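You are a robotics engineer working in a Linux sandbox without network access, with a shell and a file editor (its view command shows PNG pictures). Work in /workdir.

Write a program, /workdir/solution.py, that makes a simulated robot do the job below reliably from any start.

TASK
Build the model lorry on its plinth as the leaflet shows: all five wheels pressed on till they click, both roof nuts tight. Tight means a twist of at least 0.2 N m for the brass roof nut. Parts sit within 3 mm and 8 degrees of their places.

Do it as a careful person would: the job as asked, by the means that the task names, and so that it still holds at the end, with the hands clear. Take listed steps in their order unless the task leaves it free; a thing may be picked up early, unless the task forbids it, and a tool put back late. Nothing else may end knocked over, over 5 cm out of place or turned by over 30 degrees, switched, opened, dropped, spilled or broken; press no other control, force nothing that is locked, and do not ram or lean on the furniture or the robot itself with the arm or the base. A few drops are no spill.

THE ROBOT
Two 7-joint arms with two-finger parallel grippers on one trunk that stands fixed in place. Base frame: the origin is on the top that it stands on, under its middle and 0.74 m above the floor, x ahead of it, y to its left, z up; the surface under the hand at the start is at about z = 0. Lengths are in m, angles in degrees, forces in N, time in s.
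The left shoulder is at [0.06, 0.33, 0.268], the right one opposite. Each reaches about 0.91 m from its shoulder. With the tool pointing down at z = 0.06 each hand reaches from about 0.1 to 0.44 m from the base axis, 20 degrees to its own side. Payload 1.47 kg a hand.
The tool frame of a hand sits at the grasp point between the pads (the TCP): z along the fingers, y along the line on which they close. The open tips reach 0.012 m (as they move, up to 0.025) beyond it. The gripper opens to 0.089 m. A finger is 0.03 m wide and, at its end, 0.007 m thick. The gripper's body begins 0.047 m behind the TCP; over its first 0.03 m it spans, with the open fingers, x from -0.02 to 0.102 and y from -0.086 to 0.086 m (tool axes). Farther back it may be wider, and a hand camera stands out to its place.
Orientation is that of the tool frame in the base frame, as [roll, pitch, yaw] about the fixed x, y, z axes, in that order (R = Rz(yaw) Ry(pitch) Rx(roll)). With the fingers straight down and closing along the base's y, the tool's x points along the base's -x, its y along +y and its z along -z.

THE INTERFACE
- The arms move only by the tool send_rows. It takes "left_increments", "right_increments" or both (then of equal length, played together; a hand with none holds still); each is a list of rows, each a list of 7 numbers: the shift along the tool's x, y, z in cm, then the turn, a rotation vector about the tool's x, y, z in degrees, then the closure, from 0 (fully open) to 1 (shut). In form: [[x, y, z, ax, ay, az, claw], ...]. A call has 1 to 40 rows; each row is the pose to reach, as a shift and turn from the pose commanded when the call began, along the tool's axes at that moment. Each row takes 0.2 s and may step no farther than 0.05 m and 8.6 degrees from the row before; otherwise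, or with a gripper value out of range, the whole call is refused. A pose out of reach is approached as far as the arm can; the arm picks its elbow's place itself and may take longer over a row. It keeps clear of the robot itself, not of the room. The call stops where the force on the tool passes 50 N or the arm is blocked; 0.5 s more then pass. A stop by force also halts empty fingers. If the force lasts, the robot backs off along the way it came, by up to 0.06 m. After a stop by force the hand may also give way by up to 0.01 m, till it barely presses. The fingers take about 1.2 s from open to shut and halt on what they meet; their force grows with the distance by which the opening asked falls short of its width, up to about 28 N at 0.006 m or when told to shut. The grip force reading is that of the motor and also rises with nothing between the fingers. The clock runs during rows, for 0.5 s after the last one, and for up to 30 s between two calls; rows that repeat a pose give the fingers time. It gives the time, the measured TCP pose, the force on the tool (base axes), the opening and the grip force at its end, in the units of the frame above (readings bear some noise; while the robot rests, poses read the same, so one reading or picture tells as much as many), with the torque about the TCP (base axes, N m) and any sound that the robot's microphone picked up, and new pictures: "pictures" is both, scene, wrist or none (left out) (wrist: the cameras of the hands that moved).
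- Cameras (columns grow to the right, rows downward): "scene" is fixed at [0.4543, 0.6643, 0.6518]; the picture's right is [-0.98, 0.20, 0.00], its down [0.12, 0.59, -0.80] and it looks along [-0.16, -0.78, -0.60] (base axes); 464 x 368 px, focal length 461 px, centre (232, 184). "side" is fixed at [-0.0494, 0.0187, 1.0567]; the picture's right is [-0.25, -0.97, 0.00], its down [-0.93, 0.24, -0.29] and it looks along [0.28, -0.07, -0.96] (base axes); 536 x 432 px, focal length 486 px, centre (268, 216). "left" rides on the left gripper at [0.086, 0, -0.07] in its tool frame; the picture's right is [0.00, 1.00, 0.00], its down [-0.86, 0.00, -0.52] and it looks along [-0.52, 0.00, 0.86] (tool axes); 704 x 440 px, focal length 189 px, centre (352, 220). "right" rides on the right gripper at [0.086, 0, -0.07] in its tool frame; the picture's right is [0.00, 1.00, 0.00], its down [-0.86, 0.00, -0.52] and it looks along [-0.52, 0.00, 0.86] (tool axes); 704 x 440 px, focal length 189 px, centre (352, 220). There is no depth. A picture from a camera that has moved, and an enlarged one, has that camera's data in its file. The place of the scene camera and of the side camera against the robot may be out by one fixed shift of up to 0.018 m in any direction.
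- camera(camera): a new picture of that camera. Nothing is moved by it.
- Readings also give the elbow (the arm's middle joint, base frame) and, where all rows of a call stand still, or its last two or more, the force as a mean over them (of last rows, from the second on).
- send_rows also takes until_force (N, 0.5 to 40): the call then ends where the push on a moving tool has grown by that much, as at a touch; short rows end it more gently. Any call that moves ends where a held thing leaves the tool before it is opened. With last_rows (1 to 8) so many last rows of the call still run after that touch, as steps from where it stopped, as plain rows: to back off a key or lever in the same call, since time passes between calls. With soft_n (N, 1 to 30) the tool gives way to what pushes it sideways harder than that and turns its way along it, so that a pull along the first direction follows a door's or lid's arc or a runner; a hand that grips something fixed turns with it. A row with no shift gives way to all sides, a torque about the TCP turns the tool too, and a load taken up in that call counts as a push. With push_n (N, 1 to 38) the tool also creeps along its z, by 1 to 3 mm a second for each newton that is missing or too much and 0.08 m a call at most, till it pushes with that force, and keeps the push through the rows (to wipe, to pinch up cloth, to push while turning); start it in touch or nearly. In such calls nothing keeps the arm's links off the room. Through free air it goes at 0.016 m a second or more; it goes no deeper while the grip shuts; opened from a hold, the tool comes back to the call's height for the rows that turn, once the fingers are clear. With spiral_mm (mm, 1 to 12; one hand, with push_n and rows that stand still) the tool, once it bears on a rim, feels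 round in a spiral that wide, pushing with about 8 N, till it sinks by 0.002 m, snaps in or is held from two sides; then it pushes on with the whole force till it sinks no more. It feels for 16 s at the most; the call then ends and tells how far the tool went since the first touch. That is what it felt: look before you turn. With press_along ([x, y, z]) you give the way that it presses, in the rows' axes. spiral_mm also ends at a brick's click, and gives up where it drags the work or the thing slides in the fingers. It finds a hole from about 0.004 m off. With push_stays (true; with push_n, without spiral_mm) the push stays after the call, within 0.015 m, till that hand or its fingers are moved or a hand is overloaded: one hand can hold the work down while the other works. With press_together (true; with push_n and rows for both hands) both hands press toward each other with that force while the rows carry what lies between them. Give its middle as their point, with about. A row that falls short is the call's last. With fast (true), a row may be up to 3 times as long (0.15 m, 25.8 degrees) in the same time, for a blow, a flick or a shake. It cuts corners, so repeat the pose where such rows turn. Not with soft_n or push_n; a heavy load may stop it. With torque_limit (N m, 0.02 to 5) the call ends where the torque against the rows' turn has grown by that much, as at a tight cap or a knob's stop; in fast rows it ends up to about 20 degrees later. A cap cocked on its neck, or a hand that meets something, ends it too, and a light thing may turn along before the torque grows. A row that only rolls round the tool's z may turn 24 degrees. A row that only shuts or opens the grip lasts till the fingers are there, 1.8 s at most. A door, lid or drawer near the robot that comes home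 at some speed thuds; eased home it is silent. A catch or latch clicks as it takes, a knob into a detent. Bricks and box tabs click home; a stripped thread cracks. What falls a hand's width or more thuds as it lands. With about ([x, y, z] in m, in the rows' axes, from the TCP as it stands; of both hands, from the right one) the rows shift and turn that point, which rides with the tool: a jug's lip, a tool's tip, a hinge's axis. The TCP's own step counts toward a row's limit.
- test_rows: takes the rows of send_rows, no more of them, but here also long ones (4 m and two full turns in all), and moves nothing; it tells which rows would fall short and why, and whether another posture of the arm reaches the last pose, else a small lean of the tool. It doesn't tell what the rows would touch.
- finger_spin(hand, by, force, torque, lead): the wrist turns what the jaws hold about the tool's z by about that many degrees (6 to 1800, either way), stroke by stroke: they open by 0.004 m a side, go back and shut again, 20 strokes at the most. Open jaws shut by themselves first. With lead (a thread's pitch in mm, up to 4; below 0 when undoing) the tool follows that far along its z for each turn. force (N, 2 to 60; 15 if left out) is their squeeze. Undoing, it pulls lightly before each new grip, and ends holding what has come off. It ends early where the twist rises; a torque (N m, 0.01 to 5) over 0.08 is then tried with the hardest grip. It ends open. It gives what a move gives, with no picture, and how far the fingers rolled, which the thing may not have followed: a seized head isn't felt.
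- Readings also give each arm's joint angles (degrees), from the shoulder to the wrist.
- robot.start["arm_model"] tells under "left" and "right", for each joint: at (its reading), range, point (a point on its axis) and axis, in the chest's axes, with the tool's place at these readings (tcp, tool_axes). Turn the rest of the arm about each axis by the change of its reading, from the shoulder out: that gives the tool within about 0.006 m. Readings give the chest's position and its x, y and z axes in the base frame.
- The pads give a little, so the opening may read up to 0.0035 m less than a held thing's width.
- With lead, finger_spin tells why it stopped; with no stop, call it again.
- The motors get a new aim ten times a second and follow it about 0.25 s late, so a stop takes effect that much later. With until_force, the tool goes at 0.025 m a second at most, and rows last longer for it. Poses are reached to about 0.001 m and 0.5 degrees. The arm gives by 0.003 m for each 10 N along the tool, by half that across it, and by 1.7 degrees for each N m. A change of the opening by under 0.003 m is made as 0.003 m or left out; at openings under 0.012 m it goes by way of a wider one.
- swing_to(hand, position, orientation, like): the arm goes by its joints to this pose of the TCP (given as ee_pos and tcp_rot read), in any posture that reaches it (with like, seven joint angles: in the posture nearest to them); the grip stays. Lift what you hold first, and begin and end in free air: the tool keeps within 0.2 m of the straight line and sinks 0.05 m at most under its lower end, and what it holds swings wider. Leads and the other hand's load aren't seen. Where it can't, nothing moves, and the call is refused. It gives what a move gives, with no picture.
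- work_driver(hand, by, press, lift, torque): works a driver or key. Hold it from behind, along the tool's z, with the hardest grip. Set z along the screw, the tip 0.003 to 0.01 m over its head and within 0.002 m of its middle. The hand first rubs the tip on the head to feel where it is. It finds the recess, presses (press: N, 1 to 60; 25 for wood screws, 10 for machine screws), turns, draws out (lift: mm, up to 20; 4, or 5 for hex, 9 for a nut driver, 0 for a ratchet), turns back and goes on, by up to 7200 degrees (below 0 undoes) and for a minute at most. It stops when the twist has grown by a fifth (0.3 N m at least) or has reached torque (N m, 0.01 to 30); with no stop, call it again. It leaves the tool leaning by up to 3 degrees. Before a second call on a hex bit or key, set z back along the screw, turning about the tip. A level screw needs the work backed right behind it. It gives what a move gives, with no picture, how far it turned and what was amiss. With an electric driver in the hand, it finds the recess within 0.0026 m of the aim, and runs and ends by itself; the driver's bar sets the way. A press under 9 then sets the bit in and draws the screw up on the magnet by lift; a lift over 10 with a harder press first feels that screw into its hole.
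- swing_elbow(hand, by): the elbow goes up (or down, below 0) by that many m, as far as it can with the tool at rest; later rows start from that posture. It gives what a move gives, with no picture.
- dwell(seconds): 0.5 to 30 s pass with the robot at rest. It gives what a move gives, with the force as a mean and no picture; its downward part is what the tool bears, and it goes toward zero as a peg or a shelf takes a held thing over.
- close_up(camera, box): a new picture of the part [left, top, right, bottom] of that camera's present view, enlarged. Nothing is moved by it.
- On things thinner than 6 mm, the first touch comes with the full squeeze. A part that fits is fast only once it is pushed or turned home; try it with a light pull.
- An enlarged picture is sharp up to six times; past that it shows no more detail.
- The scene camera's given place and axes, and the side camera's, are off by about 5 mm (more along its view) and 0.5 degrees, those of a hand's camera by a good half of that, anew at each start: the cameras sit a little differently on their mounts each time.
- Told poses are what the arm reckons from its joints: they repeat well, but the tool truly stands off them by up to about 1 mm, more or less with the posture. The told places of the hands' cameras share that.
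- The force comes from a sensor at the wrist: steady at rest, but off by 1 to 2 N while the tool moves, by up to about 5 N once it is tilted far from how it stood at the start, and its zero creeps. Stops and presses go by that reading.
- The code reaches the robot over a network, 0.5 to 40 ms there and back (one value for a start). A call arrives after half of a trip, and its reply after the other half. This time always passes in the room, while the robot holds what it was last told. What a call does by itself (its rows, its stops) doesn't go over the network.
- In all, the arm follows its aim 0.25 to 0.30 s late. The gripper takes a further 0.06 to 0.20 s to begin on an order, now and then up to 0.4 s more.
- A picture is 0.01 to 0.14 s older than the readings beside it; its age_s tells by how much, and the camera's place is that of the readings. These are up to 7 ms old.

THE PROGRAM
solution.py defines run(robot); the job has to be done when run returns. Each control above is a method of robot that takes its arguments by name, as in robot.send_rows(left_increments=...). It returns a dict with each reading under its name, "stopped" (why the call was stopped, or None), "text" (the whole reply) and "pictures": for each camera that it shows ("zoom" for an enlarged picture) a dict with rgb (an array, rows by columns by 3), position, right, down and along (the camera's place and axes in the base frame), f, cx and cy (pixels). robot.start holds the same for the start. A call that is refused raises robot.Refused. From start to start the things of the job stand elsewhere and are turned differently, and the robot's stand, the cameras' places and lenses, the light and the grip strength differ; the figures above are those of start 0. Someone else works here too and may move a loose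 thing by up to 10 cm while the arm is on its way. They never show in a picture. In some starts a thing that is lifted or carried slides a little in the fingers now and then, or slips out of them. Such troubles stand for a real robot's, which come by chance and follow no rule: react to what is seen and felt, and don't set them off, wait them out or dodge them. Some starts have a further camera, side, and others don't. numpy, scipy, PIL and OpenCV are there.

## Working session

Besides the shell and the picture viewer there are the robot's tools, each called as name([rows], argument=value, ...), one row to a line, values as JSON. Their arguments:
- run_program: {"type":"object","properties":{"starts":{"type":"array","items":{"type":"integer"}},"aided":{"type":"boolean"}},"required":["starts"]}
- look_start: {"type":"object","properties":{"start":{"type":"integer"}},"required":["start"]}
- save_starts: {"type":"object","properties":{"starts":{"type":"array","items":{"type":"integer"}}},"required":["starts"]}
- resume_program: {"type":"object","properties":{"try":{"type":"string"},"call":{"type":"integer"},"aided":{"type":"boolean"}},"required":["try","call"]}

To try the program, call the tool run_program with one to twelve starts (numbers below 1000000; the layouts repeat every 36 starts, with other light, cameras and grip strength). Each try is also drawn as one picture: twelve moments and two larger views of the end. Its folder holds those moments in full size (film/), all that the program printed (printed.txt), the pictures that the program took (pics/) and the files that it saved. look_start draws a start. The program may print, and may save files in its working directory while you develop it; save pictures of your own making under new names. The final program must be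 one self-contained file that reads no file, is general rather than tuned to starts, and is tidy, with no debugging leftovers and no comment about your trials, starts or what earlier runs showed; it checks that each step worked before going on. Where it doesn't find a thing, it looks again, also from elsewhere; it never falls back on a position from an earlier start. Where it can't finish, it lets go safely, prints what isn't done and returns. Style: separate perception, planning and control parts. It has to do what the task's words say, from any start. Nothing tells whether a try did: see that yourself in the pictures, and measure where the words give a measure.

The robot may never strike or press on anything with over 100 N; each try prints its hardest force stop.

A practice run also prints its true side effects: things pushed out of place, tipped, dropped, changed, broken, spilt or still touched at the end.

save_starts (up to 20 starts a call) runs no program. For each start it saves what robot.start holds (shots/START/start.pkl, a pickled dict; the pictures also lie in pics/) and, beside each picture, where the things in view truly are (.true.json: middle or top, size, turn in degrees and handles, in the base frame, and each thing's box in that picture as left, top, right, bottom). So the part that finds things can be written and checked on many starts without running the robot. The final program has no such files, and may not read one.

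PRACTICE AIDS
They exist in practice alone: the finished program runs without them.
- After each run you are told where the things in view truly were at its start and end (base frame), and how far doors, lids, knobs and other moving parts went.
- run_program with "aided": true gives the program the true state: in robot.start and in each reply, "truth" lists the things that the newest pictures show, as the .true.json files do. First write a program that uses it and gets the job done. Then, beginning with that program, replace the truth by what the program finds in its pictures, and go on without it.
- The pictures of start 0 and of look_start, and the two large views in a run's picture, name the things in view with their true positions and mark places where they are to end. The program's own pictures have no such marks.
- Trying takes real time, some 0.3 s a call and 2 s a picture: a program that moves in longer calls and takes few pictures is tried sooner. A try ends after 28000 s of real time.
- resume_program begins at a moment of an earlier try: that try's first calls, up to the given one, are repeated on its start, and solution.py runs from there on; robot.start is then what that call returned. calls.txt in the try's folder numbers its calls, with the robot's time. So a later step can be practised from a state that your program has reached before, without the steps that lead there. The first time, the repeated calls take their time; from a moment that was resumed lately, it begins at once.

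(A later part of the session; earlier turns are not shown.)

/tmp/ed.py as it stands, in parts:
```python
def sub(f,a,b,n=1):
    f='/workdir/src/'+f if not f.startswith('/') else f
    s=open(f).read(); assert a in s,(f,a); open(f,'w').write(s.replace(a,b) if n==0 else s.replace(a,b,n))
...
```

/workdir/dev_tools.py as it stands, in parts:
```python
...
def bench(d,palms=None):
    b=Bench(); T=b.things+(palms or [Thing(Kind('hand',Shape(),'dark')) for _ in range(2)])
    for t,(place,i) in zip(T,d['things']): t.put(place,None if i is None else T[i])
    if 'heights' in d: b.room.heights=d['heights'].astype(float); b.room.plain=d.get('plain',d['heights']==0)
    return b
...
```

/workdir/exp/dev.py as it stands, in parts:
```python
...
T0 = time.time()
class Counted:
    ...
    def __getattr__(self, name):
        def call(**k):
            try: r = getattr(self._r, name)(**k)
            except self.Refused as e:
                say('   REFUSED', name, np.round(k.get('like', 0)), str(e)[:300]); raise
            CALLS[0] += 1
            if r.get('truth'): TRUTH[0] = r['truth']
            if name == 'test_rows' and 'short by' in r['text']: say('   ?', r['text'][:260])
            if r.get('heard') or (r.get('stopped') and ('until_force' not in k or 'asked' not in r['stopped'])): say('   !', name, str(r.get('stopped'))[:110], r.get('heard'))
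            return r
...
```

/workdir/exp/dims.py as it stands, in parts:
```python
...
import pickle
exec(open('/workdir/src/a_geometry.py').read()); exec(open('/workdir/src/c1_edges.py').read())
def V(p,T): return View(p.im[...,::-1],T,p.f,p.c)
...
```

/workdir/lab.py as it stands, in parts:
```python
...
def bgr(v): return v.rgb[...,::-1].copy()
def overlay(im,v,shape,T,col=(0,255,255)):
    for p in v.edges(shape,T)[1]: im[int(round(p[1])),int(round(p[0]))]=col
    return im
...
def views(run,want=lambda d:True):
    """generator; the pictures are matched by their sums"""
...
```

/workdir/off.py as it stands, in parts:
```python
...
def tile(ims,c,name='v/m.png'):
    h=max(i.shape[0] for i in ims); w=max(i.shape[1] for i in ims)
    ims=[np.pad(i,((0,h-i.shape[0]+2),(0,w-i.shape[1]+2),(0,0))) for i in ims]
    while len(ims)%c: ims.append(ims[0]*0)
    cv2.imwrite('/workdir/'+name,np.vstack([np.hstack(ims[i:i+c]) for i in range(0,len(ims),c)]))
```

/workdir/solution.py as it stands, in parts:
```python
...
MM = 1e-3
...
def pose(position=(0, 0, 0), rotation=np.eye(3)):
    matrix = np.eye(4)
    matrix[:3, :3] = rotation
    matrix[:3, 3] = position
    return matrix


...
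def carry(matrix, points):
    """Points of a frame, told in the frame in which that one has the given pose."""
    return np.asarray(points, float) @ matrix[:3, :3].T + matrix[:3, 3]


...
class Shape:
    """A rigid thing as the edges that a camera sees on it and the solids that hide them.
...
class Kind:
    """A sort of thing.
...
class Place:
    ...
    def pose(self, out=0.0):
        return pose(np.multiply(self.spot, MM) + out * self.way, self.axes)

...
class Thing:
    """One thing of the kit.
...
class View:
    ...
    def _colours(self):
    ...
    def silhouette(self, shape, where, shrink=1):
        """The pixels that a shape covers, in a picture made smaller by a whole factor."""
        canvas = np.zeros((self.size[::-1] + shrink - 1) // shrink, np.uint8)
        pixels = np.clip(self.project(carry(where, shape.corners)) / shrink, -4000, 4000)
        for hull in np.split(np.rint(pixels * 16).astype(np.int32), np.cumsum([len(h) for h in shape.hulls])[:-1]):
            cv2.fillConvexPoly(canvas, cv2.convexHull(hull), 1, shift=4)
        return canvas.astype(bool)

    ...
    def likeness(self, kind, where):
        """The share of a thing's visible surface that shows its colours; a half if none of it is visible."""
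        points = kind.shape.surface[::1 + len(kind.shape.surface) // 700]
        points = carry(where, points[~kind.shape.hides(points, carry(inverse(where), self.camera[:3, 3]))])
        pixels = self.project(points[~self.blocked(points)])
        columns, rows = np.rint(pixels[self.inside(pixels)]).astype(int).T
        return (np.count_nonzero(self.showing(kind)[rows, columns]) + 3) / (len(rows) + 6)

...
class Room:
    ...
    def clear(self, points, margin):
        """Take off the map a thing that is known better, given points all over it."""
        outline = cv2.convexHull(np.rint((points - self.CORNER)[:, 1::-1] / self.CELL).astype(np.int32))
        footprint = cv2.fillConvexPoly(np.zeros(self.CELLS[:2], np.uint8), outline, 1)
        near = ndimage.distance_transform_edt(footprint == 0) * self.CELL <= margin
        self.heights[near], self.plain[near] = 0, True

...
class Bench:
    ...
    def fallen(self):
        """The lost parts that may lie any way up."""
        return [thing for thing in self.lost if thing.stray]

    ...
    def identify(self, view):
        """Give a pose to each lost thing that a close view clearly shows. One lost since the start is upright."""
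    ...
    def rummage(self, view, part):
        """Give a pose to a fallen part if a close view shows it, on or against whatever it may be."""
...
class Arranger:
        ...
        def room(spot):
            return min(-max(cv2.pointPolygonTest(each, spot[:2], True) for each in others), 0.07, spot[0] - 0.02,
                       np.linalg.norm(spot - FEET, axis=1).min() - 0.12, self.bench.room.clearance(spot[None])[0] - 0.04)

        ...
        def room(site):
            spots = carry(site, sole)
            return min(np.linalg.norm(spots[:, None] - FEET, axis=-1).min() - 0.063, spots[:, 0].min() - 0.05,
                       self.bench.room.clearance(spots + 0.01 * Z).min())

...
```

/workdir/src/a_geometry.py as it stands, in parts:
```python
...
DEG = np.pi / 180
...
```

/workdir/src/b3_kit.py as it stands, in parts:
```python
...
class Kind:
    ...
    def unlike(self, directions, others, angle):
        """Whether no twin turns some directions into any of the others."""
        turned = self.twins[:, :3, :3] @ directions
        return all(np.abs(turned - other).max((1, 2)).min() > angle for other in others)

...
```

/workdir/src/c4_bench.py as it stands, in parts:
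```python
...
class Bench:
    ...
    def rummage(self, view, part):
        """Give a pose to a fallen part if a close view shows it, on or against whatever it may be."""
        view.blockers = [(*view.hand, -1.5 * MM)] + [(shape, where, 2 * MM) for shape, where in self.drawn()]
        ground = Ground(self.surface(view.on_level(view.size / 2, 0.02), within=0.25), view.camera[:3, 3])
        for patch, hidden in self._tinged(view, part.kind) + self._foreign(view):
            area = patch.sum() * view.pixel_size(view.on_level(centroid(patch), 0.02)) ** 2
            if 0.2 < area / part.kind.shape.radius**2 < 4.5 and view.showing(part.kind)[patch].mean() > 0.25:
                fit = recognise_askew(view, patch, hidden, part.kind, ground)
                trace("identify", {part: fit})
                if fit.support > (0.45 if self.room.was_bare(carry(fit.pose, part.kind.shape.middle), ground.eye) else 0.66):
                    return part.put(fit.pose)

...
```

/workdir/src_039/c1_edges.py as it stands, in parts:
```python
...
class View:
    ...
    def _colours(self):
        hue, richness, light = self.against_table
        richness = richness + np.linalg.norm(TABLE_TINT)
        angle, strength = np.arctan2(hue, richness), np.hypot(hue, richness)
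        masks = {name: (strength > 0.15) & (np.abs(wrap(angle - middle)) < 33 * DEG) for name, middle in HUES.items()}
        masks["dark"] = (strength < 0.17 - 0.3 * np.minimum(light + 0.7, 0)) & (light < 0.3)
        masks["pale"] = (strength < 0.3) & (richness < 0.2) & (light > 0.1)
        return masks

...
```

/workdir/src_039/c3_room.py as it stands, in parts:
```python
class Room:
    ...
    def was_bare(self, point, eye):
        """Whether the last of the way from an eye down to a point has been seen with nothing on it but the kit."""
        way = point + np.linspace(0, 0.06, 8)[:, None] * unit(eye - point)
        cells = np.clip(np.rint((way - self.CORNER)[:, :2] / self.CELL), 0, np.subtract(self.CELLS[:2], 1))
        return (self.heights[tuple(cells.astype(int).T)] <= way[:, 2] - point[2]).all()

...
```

```bash
cd /workdir; cat > exp/idf.py <<'E'
"""idf.py run calls..: identify + rummage for lost nuts on close views"""
from lab import *
import solution as S, dev_tools as D
run=sys.argv[1]; calls=[int(a) for a in sys.argv[2:]]
def tr(tag,*x):
    if tag=='identify':
        for t,f in x[0].items():
            if f.support>.1: print('    %s %.2f'%(t.kind.name,f.support),(carry(f.pose,t.kind.shape.middle)/MM).round(),f.pose[2,:3].round(1),end='')
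S.trace=tr
for v in views(run,lambda d:d['call'] in calls):
    for how in 'ir':
        B=D.bench(v.d['state'],[Thing(Kind('hand',Shape(),'dark')) for _ in range(2)])
        for p in B.lost: p.last_seen=np.eye(4) if v.d['call']>70 else None
        B.room.heights[:]=0; t0=time.time(); print(v.d['call'],how,'f%.0f'%v.focal,end=' ')
        if how=='i': B.identify(v)
        elif B.fallen: B.rummage(v,B.fallen[0])
        print(' %.1fs'%(time.time()-t0))
E
(OMP_NUM_THREADS=1 timeout 550 python -m exp.idf 039_start301 584 706 754 1001 1026 1040 1066 1138 1477 1480 1492 1523 1541 1544 1576 1581 > /tmp/a.txt &
for s in 300 302 305; do grep "identify.* nut" runs/039_start$s/log.txt | head -4;  OMP_NUM_THREADS=1 timeout 250 python -m exp.idf 039_start$s $(grep "identify.*\(nut\|steer\)" runs/039_start$s/log.txt | cut -d' ' -f1 | head -4) | grep " i "; done; wait); cat /tmp/a.txt
```

```text
6   identify 0.55 nut [ 576. -363.    0.] [0. 0. 1.] | 0.0 chassis
24   identify 0.66 board rack [ 288. -268.    0.] [0. 0. 1.] | 0.0 nut
31   identify 0.71 nut [ 183. -370.    0.] [0. 0. 1.] |
6 i f799     load bed 0.71 [ 446. -293.   25.] [0. 0. 1.]    nut 0.63 [ 576. -363.    7.] [0. 0. 1.] 1.6s
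12 i f1137     clockwork unit 0.48 [447. 225.  18.] [0. 0. 1.] 0.4s
19 i f1123     steering wheel 0.36 [647. 270.   5.] [0. 0. 1.] 0.2s
24 i f1123     board rack 0.66 [ 288. -268.    8.] [0. 0. 1.] 1.4s
9   identify 0.6 roof [399. -32.   0.] [0. 0. 1.] | 0.0 nut
23   identify 0.6 nut [ 314. -268.   -0.] [0. 0. 1.] | 0.0 board rack
25   identify 0.56 board rack [ 268. -421.    0.] [0. 0. 1.] | 0.0 nut
25   identify 0.53 nut [ 389. -508.   -0.] [0. 0. 1.] |
6 i f1123     clockwork unit 0.44 [ 383. -236.   18.] [0. 0. 1.] 0.4s
9 i f1127     roof 0.60 [399. -32.   5.] [0. 0. 1.] 0.4s
12 i f1127     steering wheel 0.45 [503. 107.   5.] [0. 0. 1.]    seat 0.52 [478. 155.  20.] [0. 0. 1.] 0.4s
23 i f1123     nut 0.61 [ 314. -268.    6.] [0. 0. 1.] 0.2s
9   identify 0.51 nut [ 578. -338.    0.] [0. 0. 1.] | 0.0 wheel rack
22   identify 0.66 board rack [ 297. -315.   -0.] [0. 0. 1.] | 0.0 nut
30   identify 0.53 nut [ 654. -317.    0.] [0. 0. 1.] |
7 i f1123     clockwork unit 0.77 [213. -66.  18.] [0. 0. 1.] 0.3s
8 i f407     chassis 0.78 [385. -77.  66.] [0. 0. 1.]    seat 0.65 [278.  28.  20.] [0. 0. 1.]    steering wheel 0.53 [ 491. -164.    5.] [0. 0. 1.]    bonnet 0.76 [496. -12.  16.] [0. 0. 1.] 1.8s
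9 i f1137     nut 0.55 [ 578. -338.    7.] [0. 0. 1.] 0.2s
22 i f1127     board rack 0.66 [ 297. -315.    8.] [0. 0. 1.] 1.5s
584 i f1137     nut 0.60 [ 419. -367.    7.] [-0.  0. -1.] 0.5s
584 r f1137     nut 0.85 [ 419. -367.    7.] [-0.  0. -1.] 3.0s
706 i f1123  0.3s
706 r f1123     nut 0.73 [388. 753.   9.] [ 0.3 -0.4  0.9] 2.1s
754 i f1123     nut 0.62 [ 555. -313.    7.] [0. 0. 1.]    nut 0.68 [ 612. -369.    7.] [-0.  0. -1.] 0.8s
754 r f1123     nut 0.82 [ 555. -313.    7.] [0. 0. 1.] 3.0s
1001 i f1123  0.1s
1001 r f1123     nut 0.65 [331.  25.  96.] [1. 0. 0.] 3.6s
1026 i f1123  0.4s
1026 r f1123     nut 0.48 [178.  43.  13.] [ 0.6  0.3 -0.7] 3.7s
1040 i f1123  0.1s
1040 r f1123     nut 0.44 [ -71. -121.   11.] [0.6 0.6 0.5] 3.9s
1066 i f1123  0.1s
1066 r f1123     nut 0.35 [550.  59.  12.] [1.  0.  0.2] 2.1s
1138 i f1123  0.3s
1138 r f1123     nut 0.68 [388. 753.   9.] [0.6 0.  0.8] 2.1s
1477 i f1137     nut 0.50 [159. -18.   7.] [-0.  0. -1.] 0.5s
1477 r f1137     nut 0.82 [159. -18.   7.] [-0. -0. -1.] 3.3s
1480 i f1127     nut 0.50 [159. -18.   7.] [-0.  0. -1.] 0.5s
1480 r f1127     nut 0.82 [159. -18.   7.] [-0.1 -0.  -1. ] 3.4s
1492 i f1137     nut 0.78 [163. -17.   7.] [-0.  0. -1.] 0.5s
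1492 r f1137     nut 0.91 [163. -17.   7.] [-0.  0. -1.] 3.4s
1523 i f1123     nut 0.57 [211.  -1.  12.] [1. 0. 0.] 0.5s
1523 r f1123     nut 0.72 [211.  -1.  12.] [ 1. -0.  0.] 3.7s
1541 i f1137     nut 0.45 [211.   0.  12.] [1. 0. 0.] 0.4s
1541 r f1137     nut 0.73 [212.   0.  12.] [ 1.  -0.  -0.1] 3.7s
1544 i f1137     nut 0.45 [211.  -0.  12.] [1. 0. 0.] 0.4s
1544 r f1137     nut 0.73 [212.   0.  12.] [ 1.  -0.  -0.1] 3.6s
1576 i f1123     nut 0.37 [210.   5.   7.] [0. 0. 1.] 0.4s
1576 r f1123     nut 0.80 [211.   5.   7.] [ 0.1 -0.1  1. ] 2.9s
1581 i f1127     nut 0.38 [210.   5.   7.] [0. 0. 1.] 0.4s
1581 r f1127     nut 0.80 [211.   5.   7.] [ 0.1 -0.1  1. ] 2.9s
```

```bash
cd /workdir; cat > exp/t3.py <<'E'
from lab import *
import solution as S, dev_tools as D
run=sys.argv[1]; calls=[int(a) for a in sys.argv[2:]]; ims=[]; got=[]
def tr(tag,*x):
    if tag=='identify': got.extend(x[0].values())
S.trace=tr
for v in views(run,lambda d:d['call'] in calls):
    B=D.bench(v.d['state'],[Thing(Kind('hand',Shape(),'dark')) for _ in range(2)]); got.clear()
    for p in B.lost: p.last_seen=np.eye(4)
    B.room.heights[:]=0; p=B.fallen[0]; B.rummage(v,p); f=got[0]
    print(v.d['call'],'%.2f'%f.support,f.count,'like %.2f'%v.likeness(p.kind,f.pose),{k:round(float(m[v.silhouette(p.kind.shape,f.pose)].mean()),2) for k,m in v._colours.items()})
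    im=bgr(v); overlay(im,v,p.kind.shape,f.pose,(0,0,255)); ims.append(im)
tile(ims,2)
E
OMP_NUM_THREADS=1 timeout 550 python -m exp.t3 039_start301 584 706 1001 1026 1523 1576
```

```text
584 0.85 289 like 0.98 {'teal': 0.0, 'purple': 0.0, 'red': 0.0, 'yellow': 0.98, 'dark': 0.02, 'pale': 0.06}
706 0.73 382 like 0.84 {'teal': 0.0, 'purple': 0.0, 'red': 0.0, 'yellow': 0.0, 'dark': 0.15, 'pale': 0.84}
1001 0.65 276 like 0.78 {'teal': 0.0, 'purple': 0.79, 'red': 0.05, 'yellow': 0.11, 'dark': 0.14, 'pale': 0.77}
1026 0.48 262 like 0.98 {'teal': 0.0, 'purple': 0.0, 'red': 0.0, 'yellow': 0.99, 'dark': 0.0, 'pale': 0.0}
1523 0.72 261 like 0.85 {'teal': 0.0, 'purple': 0.0, 'red': 0.0, 'yellow': 0.8, 'dark': 0.0, 'pale': 0.27}
1576 0.80 208 like 0.98 {'teal': 0.0, 'purple': 0.0, 'red': 0.0, 'yellow': 0.1, 'dark': 0.0, 'pale': 0.93}
```

View /workdir/v/m.png

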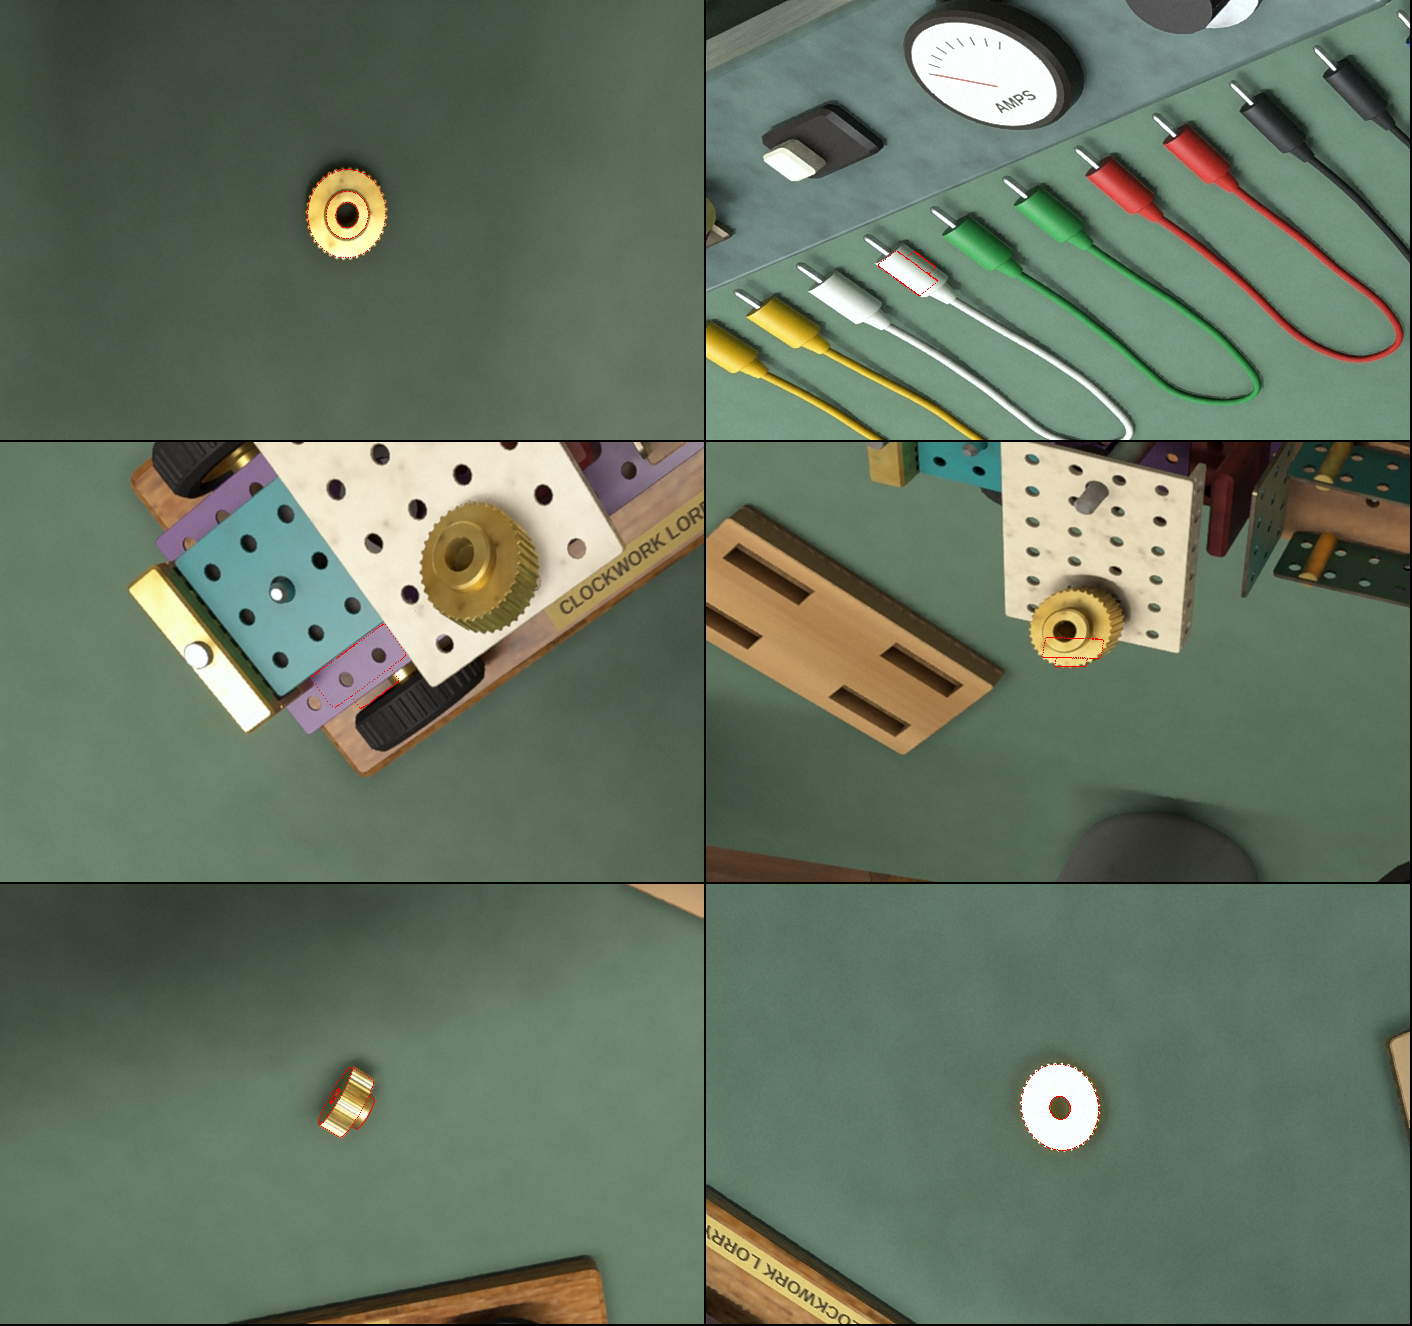

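```bash
cd /workdir; python - <<'E'
from ed import *
sub('c1_edges.py','masks["pale"] = (strength < 0.3) & (richness < 0.2) & (light > 0.1)','masks["pale"] = (strength < 0.3) & (richness < 0.2) & (light > 0.1) & ~masks["purple"]')
sub('c4_bench.py','''        """Give a pose to a fallen part if a close view shows it, on or against whatever it may be."""
''','''        """Give a pose to a fallen part if a close view shows it, on or against whatever it may be.

        Among other people's things it takes more to be convinced, and most of all if the part seems to stand tilted.
        """
''')
sub('c4_bench.py',"""                if fit.support > (0.45 if self.room.was_bare(carry(fit.pose, part.kind.shape.middle), ground.eye) else 0.66):
""","""                bare = self.room.was_bare(carry(fit.pose, part.kind.shape.middle), ground.eye)
                tilted = part.kind.unlike(fit.pose[2, :3, None], [rest[2, :3, None] for rest in part.kind.rests], 12 * DEG)
                if fit.support > (0.45 if bare else 0.8 if tilted else 0.66):
""")
sub('/workdir/exp/dev.py',"""        def call(**k):
""","""        def call(**k):
            if time.time() - T0 > 4400: raise RuntimeError('dev cutoff')
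""")
E
./mk.sh exp/j0.py; (OMP_NUM_THREADS=1 timeout 200 python -m exp.feas 039_start304 039_start300 & OMP_NUM_THREADS=1 timeout 200 python -m exp.idf 039_start301 584 706 1001 1576;  OMP_NUM_THREADS=1 timeout 200 python -m exp.replay 039_start302 2>&1 | head -0; wait)
```

```text
584 i f1137     nut 0.60 [ 419. -367.    7.] [-0.  0. -1.] 0.5s
584 r f1137     nut 0.85 [ 419. -367.    7.] [-0.  0. -1.] 3.0s
706 i f1123  0.3s
706 r f1123     nut 0.73 [388. 753.   9.] [ 0.3 -0.4  0.9] 1.8s
1001 i f1123  0.1s
1001 r f1123  0.1s
1576 i f1123     nut 0.37 [210.   5.   7.] [0. 0. 1.] 0.4s
1576 r f1123     nut 0.80 [211.   5.   7.] [ 0.1 -0.1  1. ] 3.0s
039_start304 SHIFT-chas(20,0,-0 l) r r l l r r r r l l15^(2.5) l15 l r r r l 30s
039_start300 r r l l r l15(2.5) r l r r l l l [bolder] l15 r l45^>table(4.0) l 17s
```

```bash
cd /workdir
rm -rf src_040; cp -r src src_040
```

```text
(no output)
```

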